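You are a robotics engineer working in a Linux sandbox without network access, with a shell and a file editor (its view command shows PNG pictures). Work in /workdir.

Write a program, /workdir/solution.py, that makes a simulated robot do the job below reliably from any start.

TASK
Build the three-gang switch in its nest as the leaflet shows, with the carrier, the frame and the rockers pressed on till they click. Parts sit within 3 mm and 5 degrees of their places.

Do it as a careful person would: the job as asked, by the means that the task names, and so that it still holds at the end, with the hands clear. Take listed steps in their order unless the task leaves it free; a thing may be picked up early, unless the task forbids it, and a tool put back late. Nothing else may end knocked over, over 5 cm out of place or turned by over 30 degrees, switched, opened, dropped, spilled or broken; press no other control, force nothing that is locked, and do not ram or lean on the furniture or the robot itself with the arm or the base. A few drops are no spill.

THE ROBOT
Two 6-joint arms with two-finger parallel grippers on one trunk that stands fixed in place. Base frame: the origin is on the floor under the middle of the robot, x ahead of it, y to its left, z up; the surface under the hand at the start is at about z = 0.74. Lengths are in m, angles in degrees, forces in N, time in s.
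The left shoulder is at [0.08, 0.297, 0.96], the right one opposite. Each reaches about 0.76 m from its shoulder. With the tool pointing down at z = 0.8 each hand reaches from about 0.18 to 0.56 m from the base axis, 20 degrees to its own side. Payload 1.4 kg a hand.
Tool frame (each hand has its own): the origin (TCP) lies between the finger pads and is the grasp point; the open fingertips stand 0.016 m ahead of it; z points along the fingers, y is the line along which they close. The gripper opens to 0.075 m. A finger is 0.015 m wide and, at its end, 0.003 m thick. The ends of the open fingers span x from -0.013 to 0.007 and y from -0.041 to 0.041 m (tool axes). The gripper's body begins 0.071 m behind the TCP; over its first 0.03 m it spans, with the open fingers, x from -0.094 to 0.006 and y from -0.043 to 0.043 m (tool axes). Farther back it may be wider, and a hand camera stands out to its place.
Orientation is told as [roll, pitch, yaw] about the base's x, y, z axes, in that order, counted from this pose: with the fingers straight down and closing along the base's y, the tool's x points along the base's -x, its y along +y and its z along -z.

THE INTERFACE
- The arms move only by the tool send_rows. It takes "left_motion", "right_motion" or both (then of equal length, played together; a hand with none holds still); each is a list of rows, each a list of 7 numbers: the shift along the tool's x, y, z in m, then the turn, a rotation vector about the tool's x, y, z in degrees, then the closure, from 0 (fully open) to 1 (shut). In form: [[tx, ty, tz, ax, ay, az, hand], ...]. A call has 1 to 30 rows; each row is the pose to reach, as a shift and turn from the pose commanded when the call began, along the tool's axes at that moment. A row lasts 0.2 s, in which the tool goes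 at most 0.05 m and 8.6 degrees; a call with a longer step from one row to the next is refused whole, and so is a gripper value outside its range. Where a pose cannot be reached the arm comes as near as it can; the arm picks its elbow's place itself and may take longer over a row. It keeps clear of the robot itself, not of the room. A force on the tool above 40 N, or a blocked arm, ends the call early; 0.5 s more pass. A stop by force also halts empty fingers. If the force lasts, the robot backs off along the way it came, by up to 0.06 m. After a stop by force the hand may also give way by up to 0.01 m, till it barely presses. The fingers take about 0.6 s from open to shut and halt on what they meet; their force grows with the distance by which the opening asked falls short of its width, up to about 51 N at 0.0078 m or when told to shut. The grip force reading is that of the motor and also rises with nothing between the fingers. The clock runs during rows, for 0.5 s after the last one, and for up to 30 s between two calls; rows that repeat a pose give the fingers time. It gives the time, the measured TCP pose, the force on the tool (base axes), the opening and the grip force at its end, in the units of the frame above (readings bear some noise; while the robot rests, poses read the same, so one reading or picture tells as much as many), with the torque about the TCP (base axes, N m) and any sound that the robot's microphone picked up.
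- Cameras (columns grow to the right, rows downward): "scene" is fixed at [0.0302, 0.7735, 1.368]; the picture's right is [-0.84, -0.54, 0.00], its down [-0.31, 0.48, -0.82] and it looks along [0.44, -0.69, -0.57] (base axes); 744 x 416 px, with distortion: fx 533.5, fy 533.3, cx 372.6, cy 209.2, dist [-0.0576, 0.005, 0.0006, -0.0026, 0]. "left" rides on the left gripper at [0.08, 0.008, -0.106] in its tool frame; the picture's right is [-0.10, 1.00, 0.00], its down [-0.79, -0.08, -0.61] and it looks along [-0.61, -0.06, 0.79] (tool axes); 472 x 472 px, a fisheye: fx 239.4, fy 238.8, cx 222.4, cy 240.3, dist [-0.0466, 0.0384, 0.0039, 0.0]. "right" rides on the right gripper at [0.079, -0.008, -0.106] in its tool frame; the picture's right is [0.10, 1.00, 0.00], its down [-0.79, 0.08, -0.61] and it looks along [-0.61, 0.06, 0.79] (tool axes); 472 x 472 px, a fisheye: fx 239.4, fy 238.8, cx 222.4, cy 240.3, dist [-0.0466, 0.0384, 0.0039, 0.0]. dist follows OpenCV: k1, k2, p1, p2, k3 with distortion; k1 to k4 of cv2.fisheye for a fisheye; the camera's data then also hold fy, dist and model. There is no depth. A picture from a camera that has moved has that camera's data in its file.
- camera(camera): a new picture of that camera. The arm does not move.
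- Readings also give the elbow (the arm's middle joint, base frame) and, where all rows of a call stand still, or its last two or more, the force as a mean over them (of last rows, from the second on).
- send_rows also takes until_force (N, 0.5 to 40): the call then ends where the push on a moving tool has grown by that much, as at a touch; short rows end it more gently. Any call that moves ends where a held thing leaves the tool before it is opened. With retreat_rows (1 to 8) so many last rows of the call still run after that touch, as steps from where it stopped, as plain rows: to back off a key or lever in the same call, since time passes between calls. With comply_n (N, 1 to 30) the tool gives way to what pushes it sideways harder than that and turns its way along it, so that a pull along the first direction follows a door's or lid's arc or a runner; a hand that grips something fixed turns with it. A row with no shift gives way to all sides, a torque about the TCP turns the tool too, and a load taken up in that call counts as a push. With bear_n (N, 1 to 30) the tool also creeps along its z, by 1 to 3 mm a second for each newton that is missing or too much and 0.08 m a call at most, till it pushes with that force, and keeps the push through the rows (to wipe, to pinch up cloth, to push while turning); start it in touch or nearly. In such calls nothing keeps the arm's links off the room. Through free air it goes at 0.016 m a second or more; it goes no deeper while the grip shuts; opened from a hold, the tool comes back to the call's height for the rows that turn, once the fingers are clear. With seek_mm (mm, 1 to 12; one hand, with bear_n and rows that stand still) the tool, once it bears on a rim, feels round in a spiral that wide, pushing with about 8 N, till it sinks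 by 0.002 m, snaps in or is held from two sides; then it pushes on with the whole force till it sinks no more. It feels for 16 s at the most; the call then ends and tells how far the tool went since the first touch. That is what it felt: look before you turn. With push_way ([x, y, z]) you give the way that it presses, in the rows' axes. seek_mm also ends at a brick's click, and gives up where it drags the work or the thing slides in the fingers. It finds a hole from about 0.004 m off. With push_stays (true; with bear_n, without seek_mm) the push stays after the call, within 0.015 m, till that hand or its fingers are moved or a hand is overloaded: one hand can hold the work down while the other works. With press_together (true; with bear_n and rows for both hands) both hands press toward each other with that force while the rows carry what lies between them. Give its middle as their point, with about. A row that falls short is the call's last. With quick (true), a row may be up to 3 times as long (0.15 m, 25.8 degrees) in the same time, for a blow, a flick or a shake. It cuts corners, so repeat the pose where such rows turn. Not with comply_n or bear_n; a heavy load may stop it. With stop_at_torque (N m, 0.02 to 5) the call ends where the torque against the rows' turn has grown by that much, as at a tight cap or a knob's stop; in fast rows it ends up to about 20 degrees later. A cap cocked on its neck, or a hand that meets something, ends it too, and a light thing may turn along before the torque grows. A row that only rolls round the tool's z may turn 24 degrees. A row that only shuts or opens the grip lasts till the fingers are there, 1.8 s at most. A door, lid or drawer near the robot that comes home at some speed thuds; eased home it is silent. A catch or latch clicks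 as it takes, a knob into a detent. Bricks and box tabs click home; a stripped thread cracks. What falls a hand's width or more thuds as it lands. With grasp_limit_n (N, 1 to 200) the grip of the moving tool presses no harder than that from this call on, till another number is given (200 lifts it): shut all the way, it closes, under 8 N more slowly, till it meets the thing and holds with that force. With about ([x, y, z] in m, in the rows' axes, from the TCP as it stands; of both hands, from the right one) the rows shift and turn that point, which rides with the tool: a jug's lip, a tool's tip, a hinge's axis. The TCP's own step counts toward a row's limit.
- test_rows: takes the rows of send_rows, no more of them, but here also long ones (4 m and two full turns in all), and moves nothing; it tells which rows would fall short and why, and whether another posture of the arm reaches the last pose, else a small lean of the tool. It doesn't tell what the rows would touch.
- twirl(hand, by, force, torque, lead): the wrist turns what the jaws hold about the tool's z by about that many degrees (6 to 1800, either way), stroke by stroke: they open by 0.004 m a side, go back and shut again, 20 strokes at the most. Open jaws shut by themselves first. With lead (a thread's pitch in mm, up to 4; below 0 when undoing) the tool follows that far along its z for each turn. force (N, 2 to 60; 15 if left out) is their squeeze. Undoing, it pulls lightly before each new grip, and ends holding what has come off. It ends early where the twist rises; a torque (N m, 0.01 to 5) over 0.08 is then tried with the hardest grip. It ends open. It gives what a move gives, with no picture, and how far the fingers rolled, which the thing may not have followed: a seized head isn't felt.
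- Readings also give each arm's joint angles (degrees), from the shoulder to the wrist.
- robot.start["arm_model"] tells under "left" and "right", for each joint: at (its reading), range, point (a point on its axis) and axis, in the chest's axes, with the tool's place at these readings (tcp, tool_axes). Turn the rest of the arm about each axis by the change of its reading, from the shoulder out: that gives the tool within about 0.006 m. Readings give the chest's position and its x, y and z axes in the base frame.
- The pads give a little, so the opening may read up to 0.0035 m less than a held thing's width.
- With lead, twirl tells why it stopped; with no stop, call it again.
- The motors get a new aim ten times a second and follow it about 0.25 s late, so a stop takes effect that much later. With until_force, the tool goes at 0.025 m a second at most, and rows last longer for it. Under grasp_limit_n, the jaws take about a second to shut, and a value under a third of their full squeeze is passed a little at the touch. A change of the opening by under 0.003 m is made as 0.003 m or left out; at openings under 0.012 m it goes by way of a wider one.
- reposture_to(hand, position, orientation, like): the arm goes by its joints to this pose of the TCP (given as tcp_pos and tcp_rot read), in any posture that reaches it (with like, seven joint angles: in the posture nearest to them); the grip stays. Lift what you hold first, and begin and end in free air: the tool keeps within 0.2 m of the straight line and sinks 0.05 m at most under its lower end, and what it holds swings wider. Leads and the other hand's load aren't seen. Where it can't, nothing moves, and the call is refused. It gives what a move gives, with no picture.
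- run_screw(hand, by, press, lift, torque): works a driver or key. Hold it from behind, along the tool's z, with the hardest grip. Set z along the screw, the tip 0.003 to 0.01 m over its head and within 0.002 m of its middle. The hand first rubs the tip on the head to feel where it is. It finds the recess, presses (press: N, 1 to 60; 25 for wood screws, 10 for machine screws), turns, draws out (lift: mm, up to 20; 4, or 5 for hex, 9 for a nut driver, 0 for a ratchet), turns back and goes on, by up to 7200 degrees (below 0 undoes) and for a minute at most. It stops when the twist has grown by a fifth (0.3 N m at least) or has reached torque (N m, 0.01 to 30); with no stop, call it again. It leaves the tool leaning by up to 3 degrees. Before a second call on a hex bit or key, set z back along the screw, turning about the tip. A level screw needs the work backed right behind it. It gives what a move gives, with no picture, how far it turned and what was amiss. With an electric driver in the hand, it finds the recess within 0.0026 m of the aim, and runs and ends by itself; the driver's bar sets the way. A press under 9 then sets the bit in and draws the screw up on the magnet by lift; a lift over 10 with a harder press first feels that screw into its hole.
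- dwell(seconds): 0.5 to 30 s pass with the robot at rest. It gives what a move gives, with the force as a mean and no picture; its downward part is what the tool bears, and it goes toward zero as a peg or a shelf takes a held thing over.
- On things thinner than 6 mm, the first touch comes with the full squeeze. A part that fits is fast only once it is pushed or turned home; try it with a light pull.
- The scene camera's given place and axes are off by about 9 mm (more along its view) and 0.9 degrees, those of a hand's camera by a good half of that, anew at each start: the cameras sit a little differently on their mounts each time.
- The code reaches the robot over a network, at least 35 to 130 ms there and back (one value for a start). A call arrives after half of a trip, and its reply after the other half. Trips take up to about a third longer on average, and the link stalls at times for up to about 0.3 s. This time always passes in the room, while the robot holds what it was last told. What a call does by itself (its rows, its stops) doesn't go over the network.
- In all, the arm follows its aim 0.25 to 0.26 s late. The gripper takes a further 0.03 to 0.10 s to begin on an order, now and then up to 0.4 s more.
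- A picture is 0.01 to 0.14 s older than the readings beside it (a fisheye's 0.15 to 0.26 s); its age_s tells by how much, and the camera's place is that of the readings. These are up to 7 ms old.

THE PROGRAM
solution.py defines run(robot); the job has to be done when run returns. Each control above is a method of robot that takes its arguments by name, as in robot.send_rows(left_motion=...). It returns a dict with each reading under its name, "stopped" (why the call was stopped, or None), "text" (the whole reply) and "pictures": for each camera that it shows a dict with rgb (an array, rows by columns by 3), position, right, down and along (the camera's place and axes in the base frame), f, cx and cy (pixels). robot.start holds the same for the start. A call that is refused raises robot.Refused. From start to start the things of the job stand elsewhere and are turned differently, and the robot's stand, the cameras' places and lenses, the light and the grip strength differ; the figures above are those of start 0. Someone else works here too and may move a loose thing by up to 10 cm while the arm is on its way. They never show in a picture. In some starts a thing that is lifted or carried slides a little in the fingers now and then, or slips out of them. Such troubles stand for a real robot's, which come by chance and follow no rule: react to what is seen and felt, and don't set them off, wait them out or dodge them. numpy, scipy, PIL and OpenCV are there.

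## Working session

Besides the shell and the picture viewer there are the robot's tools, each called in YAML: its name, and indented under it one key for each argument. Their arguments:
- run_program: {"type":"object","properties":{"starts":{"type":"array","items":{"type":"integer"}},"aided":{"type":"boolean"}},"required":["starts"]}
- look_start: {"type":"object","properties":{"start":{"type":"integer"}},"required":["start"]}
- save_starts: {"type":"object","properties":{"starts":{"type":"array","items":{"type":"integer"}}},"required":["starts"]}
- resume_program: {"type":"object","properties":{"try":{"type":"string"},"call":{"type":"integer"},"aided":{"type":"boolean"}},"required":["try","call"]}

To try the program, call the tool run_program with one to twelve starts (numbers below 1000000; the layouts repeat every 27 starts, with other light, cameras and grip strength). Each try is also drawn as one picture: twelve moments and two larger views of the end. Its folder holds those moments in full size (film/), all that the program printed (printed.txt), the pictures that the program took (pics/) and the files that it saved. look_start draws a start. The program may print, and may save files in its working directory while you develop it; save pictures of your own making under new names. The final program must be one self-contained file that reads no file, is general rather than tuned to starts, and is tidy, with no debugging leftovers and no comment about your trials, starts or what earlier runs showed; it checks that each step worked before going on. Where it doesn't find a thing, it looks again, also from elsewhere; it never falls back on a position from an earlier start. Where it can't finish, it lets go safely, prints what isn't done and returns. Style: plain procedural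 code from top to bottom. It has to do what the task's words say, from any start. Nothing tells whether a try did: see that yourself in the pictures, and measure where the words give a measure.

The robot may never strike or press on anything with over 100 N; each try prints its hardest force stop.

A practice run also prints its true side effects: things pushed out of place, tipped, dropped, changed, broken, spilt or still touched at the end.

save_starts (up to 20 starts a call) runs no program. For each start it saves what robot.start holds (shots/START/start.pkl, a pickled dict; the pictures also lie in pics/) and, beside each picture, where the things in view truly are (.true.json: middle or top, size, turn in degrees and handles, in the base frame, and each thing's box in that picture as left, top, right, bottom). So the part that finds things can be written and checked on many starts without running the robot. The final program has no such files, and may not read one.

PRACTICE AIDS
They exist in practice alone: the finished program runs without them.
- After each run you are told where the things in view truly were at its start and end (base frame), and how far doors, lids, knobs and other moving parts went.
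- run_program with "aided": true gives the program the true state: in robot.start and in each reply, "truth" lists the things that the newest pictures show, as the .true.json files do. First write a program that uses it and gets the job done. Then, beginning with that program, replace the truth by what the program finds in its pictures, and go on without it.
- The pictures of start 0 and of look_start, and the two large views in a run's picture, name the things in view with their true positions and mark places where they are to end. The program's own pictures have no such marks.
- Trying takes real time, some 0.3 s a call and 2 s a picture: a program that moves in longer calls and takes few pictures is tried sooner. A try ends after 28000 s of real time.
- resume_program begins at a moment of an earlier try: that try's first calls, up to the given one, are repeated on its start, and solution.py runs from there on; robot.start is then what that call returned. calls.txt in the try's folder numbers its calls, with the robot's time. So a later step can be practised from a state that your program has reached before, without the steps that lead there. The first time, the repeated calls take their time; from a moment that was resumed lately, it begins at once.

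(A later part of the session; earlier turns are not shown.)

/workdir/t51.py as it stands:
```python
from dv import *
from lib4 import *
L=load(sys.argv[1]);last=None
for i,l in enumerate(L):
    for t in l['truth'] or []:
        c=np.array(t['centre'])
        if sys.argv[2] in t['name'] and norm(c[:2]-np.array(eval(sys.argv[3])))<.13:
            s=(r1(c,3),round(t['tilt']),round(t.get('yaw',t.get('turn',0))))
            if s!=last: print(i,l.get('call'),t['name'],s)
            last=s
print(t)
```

```bash
cd /workdir; ./ev.sh 056_start306 | tail -2 | cut -c1-900; ./ev.sh 056_start309 | cut -c1-600; awk '/== done terminal1/{f=1} f' runs/056_start306/notes.txt | grep -v "settle\|nest\|offer" | cut -c1-150 | head -50;  python t51.py 056_start306 lamp "(.5,.16)" | cut -c1-100
```

```text
terminal1 443/156 c.67^-0.0 [9.3l t-45>] p.91 w-1.1 s.76 laid@456/159 c.79 [2.4l t9] p.92 w-1.1 s.66 f1 =0.0
FAILED 486/169 c.79 [3.9l t27] p.75 w-1.3 s.74 LOST@501/171 SURVEY[] c.78^0.0 [17.3l sk-15 t-114>] p.11 c.35^0.0 [NONE] SURVEY[] c.75^0.0 [15.0l sk36 t-36>] p.72 w5.6 s.34 laid@597/213 c.74 [2.8l t12] p.66 w2.7 c.75 [3.0l t9] p.65 w2.7 c.75 [4.1l t30] p.59 w2.7 c.75 [4.3l t12] p.67 w2.7 c.74 [4.5l t9] p.68 w2.7 c.74 [5.6l t30] p.60 w2.7 c.75 [5.8l t27] p.54 w2.9 c.75 [5.8l t12] p.67 w2.7 c.74 [5.9l t-6] p.77 w2.9 c.76 [6.0l t9] p.67 w2.7
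#### runs/056_start309
FAILED 88/38 c.86 c.87 [3.7r t27] p.87 w-1.2 s.73 LOST@108/41 SURVEY[('bar',1)] SURVEY[] c.51^0.0 [NONE] SURVEY[('bar',1)] SURVEY[('bar',1)] SURVEY[] c.51^0.0 [NONE] SURVEY[('bar',1)] SURVEY[('bar',1)] SURVEY[] c.48^0.0 [NONE] SURVEY[('bar',1)] SURVEY[('bar',1)] SURVEY[] c.51^0.0 [NONE] SURVEY[('bar',1)] SURVEY[('bar',1)] SURVEY[] c.46^0.0 [NONE] SURVEY[('bar',1)] SURVEY[('bar',1)] SURVEY[] c.48^0.0 [NONE] SURVEY[('bar',1)] SURVEY[('bar',1)] SURVEY[] c.51^0.0 [NONE] SURVEY[('bar',1)] SURVEY[('bar',1)] SURVEY[] c.51^0.0 [NONE] SURVEY[('bar',1)] SURVEY[('bar',1)] SURVEY[] c.48^0.0 [NONE] SURVEY[
== done terminal1 call 484 t 1112
486/169 close lamp 0.79 [0.63, 0.244] up 1.0 [0.001, 0.0, 0.0]
486/169 PLAN lamp 0 3.9 l sk0 way 180 tilt 27 tip [-6.0, 0.0, 12.0] 
488/170 pre 0.75 [-1.6 1.0 0.2|-0.0 -0.0 0.8]
497/170 off [0.4, -0.6, 1.0] jump [0.3, -0.1, -0.4] w -1.3
498/171 shut 0.74 [-0.5 0.0 -0.0|-0.0 -0.0 -0.0]
501/171 LOST lamp
534/187 SURVEY []
539/189 rests [0.62, 0.63, 0.82, 0.59]
539/189 close lamp 0.78 [0.619, 0.265] up 0.0 [0.004, -0.001, 0.0]
539/189 PLAN lamp 0 17.3 l sk-15 way -0 tilt -114 tip [-2.0, 0.0, 15.0] -> [0.35, 0.21] -45 up 0.0
542/190 pre 0.11 [0.0 2.3 22.7|-0.1 0.0 0.0]
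546/192 rests [0.34, 0.36, 0.39, 0.36]
546/192 close lamp 0.35 [0.623, 0.264] up 0.0 [0.012, 0.025, -0.0]
546/192 PLAN lamp 0 NONE
579/208 SURVEY []
584/210 rests [0.52, 0.64, 0.79, 0.5]
584/210 close lamp 0.75 [0.634, 0.2] up 0.0 [0.002, -0.0, 0.0]
584/210 PLAN lamp 0 15.0 l sk36 way 180 tilt -36 tip [-4.0, 0.0, 6.0] -> [0.4, 0.1] 45 up 1.0
586/211 pre 0.72 [-0.3 -1.3 1.2|-1.8 -0.2 -0.1]
591/211 off [-0.4, 0.5, -0.7] jump [0.1, 0.3, 0.0] w 5.6
592/212 shut 0.34 [-1.5 0.1 2.6|-0.0 0.1 0.0]
596/213 held 0.31 0.38 0.77 [-1.0 1.5 0.6|-0.0 -1.4 0.0] 
597/213 laid [-0.1 -3.7 1.6|-0.7 0.2 -0.2]
604/215 rests [0.78, 0.76, 0.48, 0.72]
604/215 close lamp 0.74 [0.404, 0.099] up 1.0 [0.003, -0.007, -0.001]
604/215 PLAN lamp 0 2.8 l sk0 way 0 tilt 12 tip [4.0, 0.0, 10.5] 
607/216 pre 0.66 [-0.9 0.8 -0.4|-0.1 -0.1 0.1]
613/216 off [0.6, 0.1, 0.2] jump [-0.1, -0.3, 0.1] w 2.7
619/218 rests [0.79, 0.77, 0.47, 0.74]
619/218 close lamp 0.75 [0.406, 0.092] up 1.0 [-0.001, -0.001, 0.0]
619/218 PLAN lamp 0 3.0 l sk0 way 180 tilt 9 tip [-4.0, 0.0, 10.5] 
622/219 pre 0.65 [0.5 1.6 -0.2|-0.1 0.0 -2.8]
626/219 off [-0.0, 0.9, 0.3] jump [0.4, -0.5, 0.1] w 2.7
632/221 rests [0.79, 0.76, 0.45, 0.74]
632/221 close lamp 0.75 [0.405, 0.092] up 1.0 [0.001, 0.002, 0.0]
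632/221 PLAN lamp 0 4.1 l sk0 way 0 tilt 30 tip [6.0, 0.0, 12.0] 
635/222 pre 0.59 [-0.9 0.8 -1.0|-0.1 -0.1 0.5]
639/222 off [-0.1, 0.4, -0.3] jump [0.2, -0.4, 0.2] w 2.7
645/224 rests [0.79, 0.77, 0.45, 0.74]
645/224 close lamp 0.75 [0.405, 0.094] up 1.0 [0.0, 0.002, 0.001]
645/224 PLAN lamp 0 4.3 l sk0 way 0 tilt 12 tip [4.0, 0.0, 10.5] 
648/225 pre 0.67 [-1.5 1.2 -0.5|-0.0 -0.0 0.4]
655/225 off [0.3, 0.6, 0.9] jump [0.6, -0.4, -0.0] w 2.7
661/227 rests [0.78, 0.75, 0.46, 0.73]
661/227 close lamp 0.74 [0.403, 0.096] up 1.0 [-0.0, -0.0, 0.0]
661/227 PLAN lamp 0 4.5 l sk0 way 180 tilt 9 tip [-4.0, 0.0, 10.5] 
664/228 pre 0.68 [0.7 2.5 -0.2|-0.1 0.0 -1.4]
668/228 off [0.1, 0.3, 0.3] jump [1.9, -1.1, 0.4] w 2.7
674/230 rests [0.78, 0.75, 0.44, 0.73]
213 596 neon lamp block ([0.411, 0.098, 0.763], 40, 45)
214 602 neon lamp block ([0.417, 0.087, 0.747], 90, 44)
217 617 neon lamp block ([0.416, 0.088, 0.747], 90, 43)
220 630 neon lamp block ([0.415, 0.089, 0.747], 90, 42)
223 643 neon lamp block ([0.414, 0.091, 0.747], 90, 42)
226 659 neon lamp block ([0.413, 0.092, 0.747], 90, 44)
229 672 neon lamp block ([0.414, 0.092, 0.747], 90, 43)
232 686 neon lamp block ([0.413, 0.093, 0.747], 90, 43)
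235 701 neon lamp block ([0.412, 0.094, 0.747], 90, 43)
238 714 neon lamp block ([0.411, 0.095, 0.747], 90, 45)
241 729 neon lamp block ([0.41, 0.096, 0.747], 90, 46)
{'name': 'white rocker', 'centre': [0.535, -0.038, 0.746], 'size': [0.029, 0.044, 0.012], 'yaw': -13
```

```bash
cd /workdir; sed -n 125,383p lib2.py
```

```text
    pixels = project(pic, apply(inv(pic["pose"]) @ view, np.dstack([u, v, np.ones_like(u)])))
    rgb = cv2.remap(balanced(pic), pixels.astype(np.float32), None, cv2.INTER_LINEAR)
    return SimpleNamespace(view=view, focal=focal, count=count, rgb=rgb,
                           valid=in_view(pic, pixels) & ~lookup(covered_in(pic), pixels))


def shadow(patch, T, boxes):
    """The pixels of the cut-out that the boxes at the pose T cover."""
    points = apply(inv(patch.view) @ T, corners(boxes))
    pixels = points[..., :2] / np.maximum(points[..., 2:], 0.01) * patch.focal + (patch.count - 1) / 2
    mask = np.zeros((patch.count * 2,) * 2, np.uint8)
    for box in pixels:
        cv2.fillConvexPoly(mask, cv2.convexHull(np.rint(box * 16 + 4).astype(np.int32)), 255, cv2.LINE_8, 3)
    return cv2.resize(mask, None, fx=0.5, fy=0.5, interpolation=cv2.INTER_AREA).astype(np.float32) / 255


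def overlaps(patch, kind, T, slide):
    """How well the part's shape covers its colour, for each shift by up to slide pixels."""
    if not hasattr(patch, "maps"):
        thing, light = not_mat(patch.rgb) * patch.valid, chroma(patch.rgb)[2]
        dark = above(np.median(np.append(light[patch.valid & (thing < 0.2)], -0.2)) - light, 0.6, 0.12) * patch.valid
        own = thing * likeness(kind, patch.rgb)
        if kind == "toggle":
            own = np.maximum(np.maximum(own, dark), thing * brassy(patch.rgb))
        thing = np.maximum(thing, dark)
        patch.maps = [np.float32(m) for m in (0.6 * own + 0.4 * thing - (patch.valid - thing) + 0.6 * ~patch.valid, own)]
    inner = slice(slide, patch.count - slide)
    shape = shadow(patch, T, MODELS[kind].boxes)[inner, inner]
    rim = cv2.dilate(shape, np.ones((9, 9))) - shape
    return (cv2.matchTemplate(patch.maps[0], shape, cv2.TM_CCORR)
            - cv2.matchTemplate(patch.maps[1], rim, cv2.TM_CCORR)) / (shape.sum() + 1)


def slid_to_fit(patch, kind, T, slide):
    """How well the part's shape fits the cut-out at best when it is slid on the level, and that pose."""
    scores, centre, eye = overlaps(patch, kind, T, slide), centre_of(kind, T), patch.view[:3, 3]
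    v, u = np.unravel_index(scores.argmax(), scores.shape)
    sight = apply(inv(patch.view), centre)
    way = patch.view[:3, :3] @ (sight / sight[2] * patch.focal + [u - slide, v - slide, 0])
    return float(scores.max()), shift(*eye + way * (centre[2] - eye[2]) / min(way[2], -1e-3) - centre) @ T


def shape_guesses(pic, kind, at, rest, off):
    """Poses near the point at which the part's shape fits the picture, the best first."""
    radius, middle = norm(size_of(kind)) / 2, apply(rest, middle_of(kind))
    patch, slide = patch_around(pic, at, 1.15 * radius + off, 96), int(48 * off / (1.15 * radius + off))
    centre = on_level(pic, project(pic, apply(inv(pic["pose"]), at)), TABLE + middle[2])
    return sorted((slid_to_fit(patch, kind, shift(*centre) @ turn("z", yaw) @ shift(*-middle) @ rest, slide)
                   for yaw in np.arange(0, 180 if abs(rest[2, 2]) > 0.99 else 360, 6 if radius > 0.03 else 12)),
                  key=lambda guess: -guess[0])


LYING, PROPPED = (0.3, 0.3, 6, 4, 4, 0.3), (8, 8, 6, 4, 4, 6)


def fit_part(pics, kind, T, spread=LYING, reaches=(3, 2.5, 2, 1.5, 1, 1)):
    """Fit a part near the pose T; spread counts about and along the room's axes."""
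    level = shift(*centre_of(kind, T))
    return fit_edges([(pic, pic["pose"], MODELS[kind], covered_in(pic)) for pic in pics], level, spread, reaches, inv(level) @ T)


def shape_score(pic, kind, T):
    patch = patch_around(pic, centre_of(kind, T), 0.575 * norm(size_of(kind)) + 0.008, 96)
    return float(overlaps(patch, kind, T, 0)[0, 0])


def colours_at(pic, T, points, boxes):
    """The colours of those points of a body at T that are in plain view."""
    pixels = project(pic, apply(inv(pic["pose"]) @ T, points))
    seen = in_view(pic, pixels) & ~lookup(covered_in(pic), pixels) & ~hidden(points, (inv(T) @ pic["pose"])[:3, 3], boxes)
    return lookup(balanced(pic), pixels[seen])


def dots_score(pic, kind, T):
    """Above 0 if the part's dots show where they should, below if they do not."""
    scores = []
    for middle, way, radius in DOTS.get(kind, ()):
        sight = (inv(T) @ pic["pose"])[:3, 3] - np.array(middle) * MM
        dot, rim = (colours_at(pic, T, around(middle, way, share * radius) * MM, MODELS[kind].boxes) for share in (0.45, 1.35))
        if sight @ way > 0.3 * norm(sight) and min(len(dot), len(rim)) > 5:
            contrast = np.median(np.stack(chroma(dot), -1), 0) - np.median(np.stack(chroma(rim), -1), 0)
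            scores.append(min(norm(contrast / [0.3, 0.3, 0.9]), 1) - 0.5)
    return np.mean(scores or 0)


def pin_score(pic, T):
    """Above 0 if a toggle's brass pin shows where it should, below if it does not."""
    patch, boxes = patch_around(pic, centre_of("toggle", T), 0.024, 64), MODELS["toggle"].boxes
    pin = shadow(patch, T, boxes[2:]) * (1 - shadow(patch, T, boxes[:2]) * ((inv(T) @ pic["pose"])[2, 3] > 0.012)) * patch.valid
    brass = brassy(patch.rgb) * patch.valid * cv2.dilate(shadow(patch, T, boxes), np.ones((19, 19)))
    return (2 * (pin * brass).sum() + 8) / (pin.sum() + brass.sum() + 16) - 0.5


def refit(pic, kind, T, spread=LYING, height_doubt=0.0, off=0.008):
    """A part's pose in a picture, from one that may be off by so much, and a score from 0 to 1 for the fit.

    height_doubt tells how far the camera's height may be off, in shares of the doubt about the part's place.
    """
    centre, radius = centre_of(kind, T), norm(size_of(kind)) / 2
    patch, slide = patch_around(pic, centre, 1.15 * radius + off, 96), int(48 * off / (1.15 * radius + off))
    T = slid_to_fit(patch, kind, T, slide)[1]
    sight, doubts = centre_of(kind, T) - pic["pose"][:3, 3], np.array([1, 1, height_doubt + 1e-6]) ** 2
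    T = shift(*-sight * ((centre_of(kind, T) - centre) / doubts @ sight) / (sight / doubts @ sight)) @ T
    T, edges = fit_part([pic], kind, T, spread, (3, 2.5, 2, 1.5, 1, 1) if spread is LYING else (8, 8, 6, 6, 4, 4, 3, 3, 2, 1.5, 1, 1))
    return T, (shape_score(pic, kind, T) + edges) / 2 + 0.2 * (pin_score(pic, T) if kind == "toggle" else dots_score(pic, kind, T))


def locate(pics, kind, at, rest, off, spread=LYING):
    """The part near a point, lying in the given way, with its score."""
    best, tried = SimpleNamespace(kind=kind, pose=shift(*at[:2], TABLE), score=0.0), []
    for guessed, T in shape_guesses(pics[0], kind, at, rest, off):
        if len(tried) == 4 or (tried and guessed < tried[0][0] - 0.15):
            break
        if all(min(angle(T @ flip, U) for flip in FLIPS) > 20 for _, U in tried):
            tried.append((guessed, T))
            T, score = refit(pics[0], kind, T, spread)
            score = np.mean([score] + [refit(pic, kind, T, spread, off=0.022)[1] for pic in pics[1:]])
            if score > best.score:
                best.pose, best.score = T, score
    return best


@functools.cache
def rests_of(kind):
    """The ways in which the part can lie on a level surface, the upright one first."""
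    boxes = HULLS[kind]
    points, volumes = corners(boxes).reshape(-1, 3), np.prod(boxes[:, 1] - boxes[:, 0], axis=1)
    weight, hull, rests = volumes @ boxes.mean(1) / volumes.sum(), ConvexHull(points), [np.eye(4)]
    for plane in hull.equations:
        down = plane[:3] * (1 if plane[0] + plane[1] > 0 else [-1, -1, 1])
        foot = weight - plane[:3] * (plane[:3] @ weight + plane[3])
        stable = (hull.equations[:, :3] @ foot + hull.equations[:, 3]).max() < 1e-6
        if stable and all(rest[2, :3] @ down > -0.98 for rest in rests):
            axis = np.cross(down, (0, 0, -1)) + [1e-9, 0, 0]
            T = twist(np.r_[axis / norm(axis) * np.arccos(np.clip(-down[2], -1, 1)), 0, 0, 0])
            if -plane[3] - plane[:3] @ weight < 0.015 or not rests:
                rests.append(shift(z=-apply(T, points)[:, 2].min()) @ T)
    return rests


def rest_of(part):
    """How the part lies, whichever way it is turned."""
    return max(rests_of(part.kind), key=lambda rest: max(rest[2, :3] @ (part.pose @ flip)[2, :3] for flip in FLIPS))


def recognise(pics, kind, at, off, upright, likely=None):
    """The part near a point. Unless it is known to stand upright, all ways of lying are tried, the likely one favoured."""
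    rests = rests_of(kind)[:1] if upright else rests_of(kind)
    found = [locate(pics, kind, at, rest, off) for rest in rests]
    merits = [part.score + 0.04 * (rest is likely) for part, rest in zip(found, rests)]
    note("rests", r1(merits, 2)) if len(merits) > 1 and len(pics) > 1 else None
    if kind == "frame" and max(merits) < 0.85:
        found += [locate(pics, kind, at, shift(z=height), off, PROPPED) for height in (0, 0.01)]
        merits += [part.score - 0.04 for part in found[-2:]]
    best = found[np.argmax(merits)]
    best.upright = upright
    return best


# ---------------------------------------------------------------- surveying the table

FIXTURES = ("holder", "rest")
COUNTS = dict(holder=1, carrier=1, frame=1, rest=1, rocker=3, bar=1, toggle=3, contact=3, terminal=3, lamp=1)


def view_worth(pic, places):
    """Near and steep views are the best."""
    way = places - pic["pose"][:3, 3]
    return way[..., 2] ** 4 / (way ** 2).sum(-1) ** 4


def best_views(pics, at, radius):
    ring = at + radius * np.array([(0, 0, 0), (1, 0, 0), (-1, 0, 0), (0, 1, 0), (0, -1, 0)])

    def worth(pic):
        pixels = project(pic, apply(inv(pic["pose"]), ring))
        return view_worth(pic, at) * np.mean(in_view(pic, pixels) & ~lookup(covered_in(pic), pixels)) ** 12

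    return sorted(pics, key=worth, reverse=True)


def footprint(places, T, boxes, margin):
    mask = np.zeros(places.shape[:2], np.uint8)
    for box in apply(T, corners(boxes + [[-margin], [margin]])):
        cv2.fillConvexPoly(mask, cv2.convexHull(np.rint((box[:, :2] - places[0, 0, :2]) / 0.002).astype(np.int32)), 1)
    return mask > 0


def spots_of(evidence, places, kind):
    """The places with most of a part's colour."""
    side = int(norm(size_of(kind)[:2]) / 0.002 * 0.8) | 1
    amount, spots = cv2.GaussianBlur(cv2.blur(evidence, (side, side)), (0, 0), side / 5), []
    while len(spots) < COUNTS[kind] + 4 and amount.max() > 0.04:
        v, u = np.unravel_index(amount.argmax(), amount.shape)
        spots.append(places[v, u])
        cv2.circle(amount, (int(u), int(v)), side, 0, -1)
    return spots


def room_on_mat(things, places):
    """For each place, how far it is from the mat's edge and from large things that stand on it."""
    green = cv2.morphologyEx(np.uint8(things < 0.3), cv2.MORPH_OPEN, np.ones((9, 9)))
    mat = np.zeros_like(green)
    cv2.fillConvexPoly(mat, cv2.convexHull(max(cv2.findContours(green, cv2.RETR_EXTERNAL, cv2.CHAIN_APPROX_SIMPLE)[0],
                                               key=cv2.contourArea)), 1)
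    large = cv2.morphologyEx(np.uint8(things > 0.5), cv2.MORPH_OPEN, np.ones((39, 39))) > 0
    mat[large & ~footprint(places, S.nest, NEST_BOXES, 0.05) | (places[..., 0] > 0.82)] = 0
    return cv2.distanceTransform(np.pad(mat, 1), cv2.DIST_L2, 3)[1:-1, 1:-1] * 0.002


def mosaic(pics):
    """The table from above, put together from the best views: colours, their worth and their places."""
    total, weight = 0, 1e-9
    for pic in pics:
        rgb, valid, places = from_above(pic, TABLE + 0.012)
        worth = valid * view_worth(pic, places)
        total, weight = total + rgb * worth[..., None], weight + worth
    return np.float32(total / weight[..., None]), weight, places


def survey(pics, untouched=False):
    """Find all loose parts and the fixtures in pictures of the whole table."""
    views, weights, (places, _) = zip(*(mosaic([pic for pic in pics if pic["hand"] == hand]) for hand in HANDS))
    darks = [above(-chroma(rgb)[2], 0.6, 0.1) for rgb in views]
    things = [np.float32(np.maximum(not_mat(rgb), dark) * (weight > 0.3 * np.maximum(*weights)))
              for rgb, dark, weight in zip(views, darks, weights)]
    S.places, S.room = places, room_on_mat(np.where(weights[0] > weights[1], *things), places)
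    free, found = (S.room > 0.005) & ~footprint(places, S.nest, NEST_BOXES, 0.003), []
    for kinds in (("holder", "carrier", "frame"), ("rest", "rocker", "bar"), ("toggle", "contact", "terminal", "lamp")):
        offers = []
        for kind in (kind for kind in kinds if missing(kind, found)):
            radius = norm(size_of(kind)[:2]) / 2
            evidences = [free * thing * np.maximum(likeness(kind, rgb), dark * (kind == "toggle"))
                         for thing, dark, rgb in zip(things, darks, views)]
            evidence = np.maximum(*evidences)
            for at in spots_of(evidence, places, kind):
                near = norm(places - at, axis=2) < radius
                shares = {hand: own[near].sum() for hand, own in zip(HANDS, evidences)}
                showing = [pic for pic in pics if shares[pic["hand"]] > 0.7 * max(shares.values())]
                upright = kind in FIXTURES or untouched or any(
                    old.kind == kind and old.upright and norm((old.pose[:3, 3] - at)[:2]) < 0.015 + radius / 2 for old in S.loose)
                part = recognise(best_views(showing, at, radius)[:1], kind, at, 0.016 + radius / 8, upright)
                mask = footprint(places, part.pose, HULLS[kind], 0)
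                offers.append((part.score + 0.4 * evidence[mask].sum() / (mask.sum() + 1), part))
                note("offer", kind, r1(at[:2], 3), "%.2f %.2f" % (part.score, offers[-1][0]))
        offers.sort(key=lambda offer: -offer[0])
        for (margin, least), (merit, part) in itertools.product(((0.014, 0.7), (0.003, 0.78), (0.014, 0.55)), offers):
            taken = any(inside(apply(inv(other.pose), centre_of(part.kind, part.pose)), outer_box(other.kind), margin)
                        for other in found if other.kind not in ("frame", "rest") and part.kind != "rest")
            if missing(part.kind, found) and merit > least and not taken:
                free[footprint(places, part.pose, HULLS[part.kind], 0.003)] = False
                found.append(part)
    found.sort(key=lambda part: -min(norm(part.pose[:3, 3] - arm_base(hand)) for hand in HANDS))
    S.loose = [part for part in found if part.kind not in FIXTURES]
    S.fixtures = [part for part in found if part.kind in FIXTURES]


def missing(kind, parts):
    return COUNTS[kind] - sum(part.kind == kind for part in parts) - sum(built == kind for built, _ in S.built)
```

```bash
cd /workdir; ls; wc -l lib*.py; cat solution.py | head -50
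```

```text
__pycache__
an1.py
an2.py
an3.py
bak
build.py
cam.py
dev.py
dimfit.pkl
dims.py
dims2.py
dims3.py
dimviews.pkl
drop_dev.py
dv.py
e1.py
e2.py
e3.py
ed.py
edge.py
ev.sh
ex2.py
ex3.py
ex4.py
exp.py
far_dev.py
final.py
fing.py
full_dev.py
head.py
kin.py
kinba.py
lay.py
lg.sh
lib0.py
lib1.py
lib2.py
lib3.py
lib3_old.py
lib4.py
lib4_old.py
lib5.py
mont.py
nest27.pkl
nestba.py
o1.txt
o2.txt
part_dev.py
pics
runs
sh.py
shots
show.py
slip_dev.py
solution.py
start0
sv56.pkl
sv57.pkl
sv58.pkl
sv61.pkl
sv64.pkl
sv65.pkl
sv68.pkl
sv72.pkl
sv74.pkl
sv77.pkl
t1.py
t10.py
t11.py
t12.py
t13.py
t14.py
t15.py
t16.py
t17.py
t18.py
t19.py
t2.py
t20.py
t21.py
t22.py
t23.py
t24.py
t25.py
t26.py
t27.py
t28.py
t29.py
t3.py
t30.py
t31.py
t32.py
t33.py
t34.py
t35.py
t36.py
t37.py
t38.py
t39.py
t4.py
t40.py
t41.py
t42.py
t43.py
t44.py
t45.py
t46.py
t47.py
t48.py
t49.py
t5.py
t50.py
t51.py
t52.py
t53.py
t54.py
t55.py
t6.py
t7.py
t8.py
t9.py
top.txt
v
   582 lib0.py
   221 lib1.py
   383 lib2.py
   377 lib3.py
    52 lib3_old.py
   564 lib4.py
   216 lib4_old.py
   138 lib5.py
  2533 total
import sys;sys.path.insert(0,'/workdir')
import dv,lib5
from lib4 import *
def run(robot):
  try:
    dv.QUIET[0]=True
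    rng=np.random.default_rng(int(robot.start['pictures']['left']['rgb'].sum()))
    todo={(k,0 if rng.random()<.6 else int(rng.integers(COUNTS[k]))) for k in FITS};real=lib5.take
    def take(plan):
        ok=real(plan);kind=plan.part.kind;key=(kind,sum(b[0]==kind for b in S.built));hand=plan.hand
        if not ok or key not in todo: return ok
        todo.remove(key)
        T=where(hand);T=shift(*T[:3,3])@shift(z=rng.uniform(-.01,.02))@turn('y',rng.normal()*10)@turn('x',rng.normal()*6)@shift(*-T[:3,3])@T
        play(hand,[motor_pose(hand,drawn_in(hand,T))]*3)
        play(hand,[S.command[hand]]*3,min(OPEN,S.held.width+.02));note('LOST',kind);S.held=None
        return False
    lib5.take=take
    lib5.run(dv.begin(robot))
  finally: dv.dump()
```

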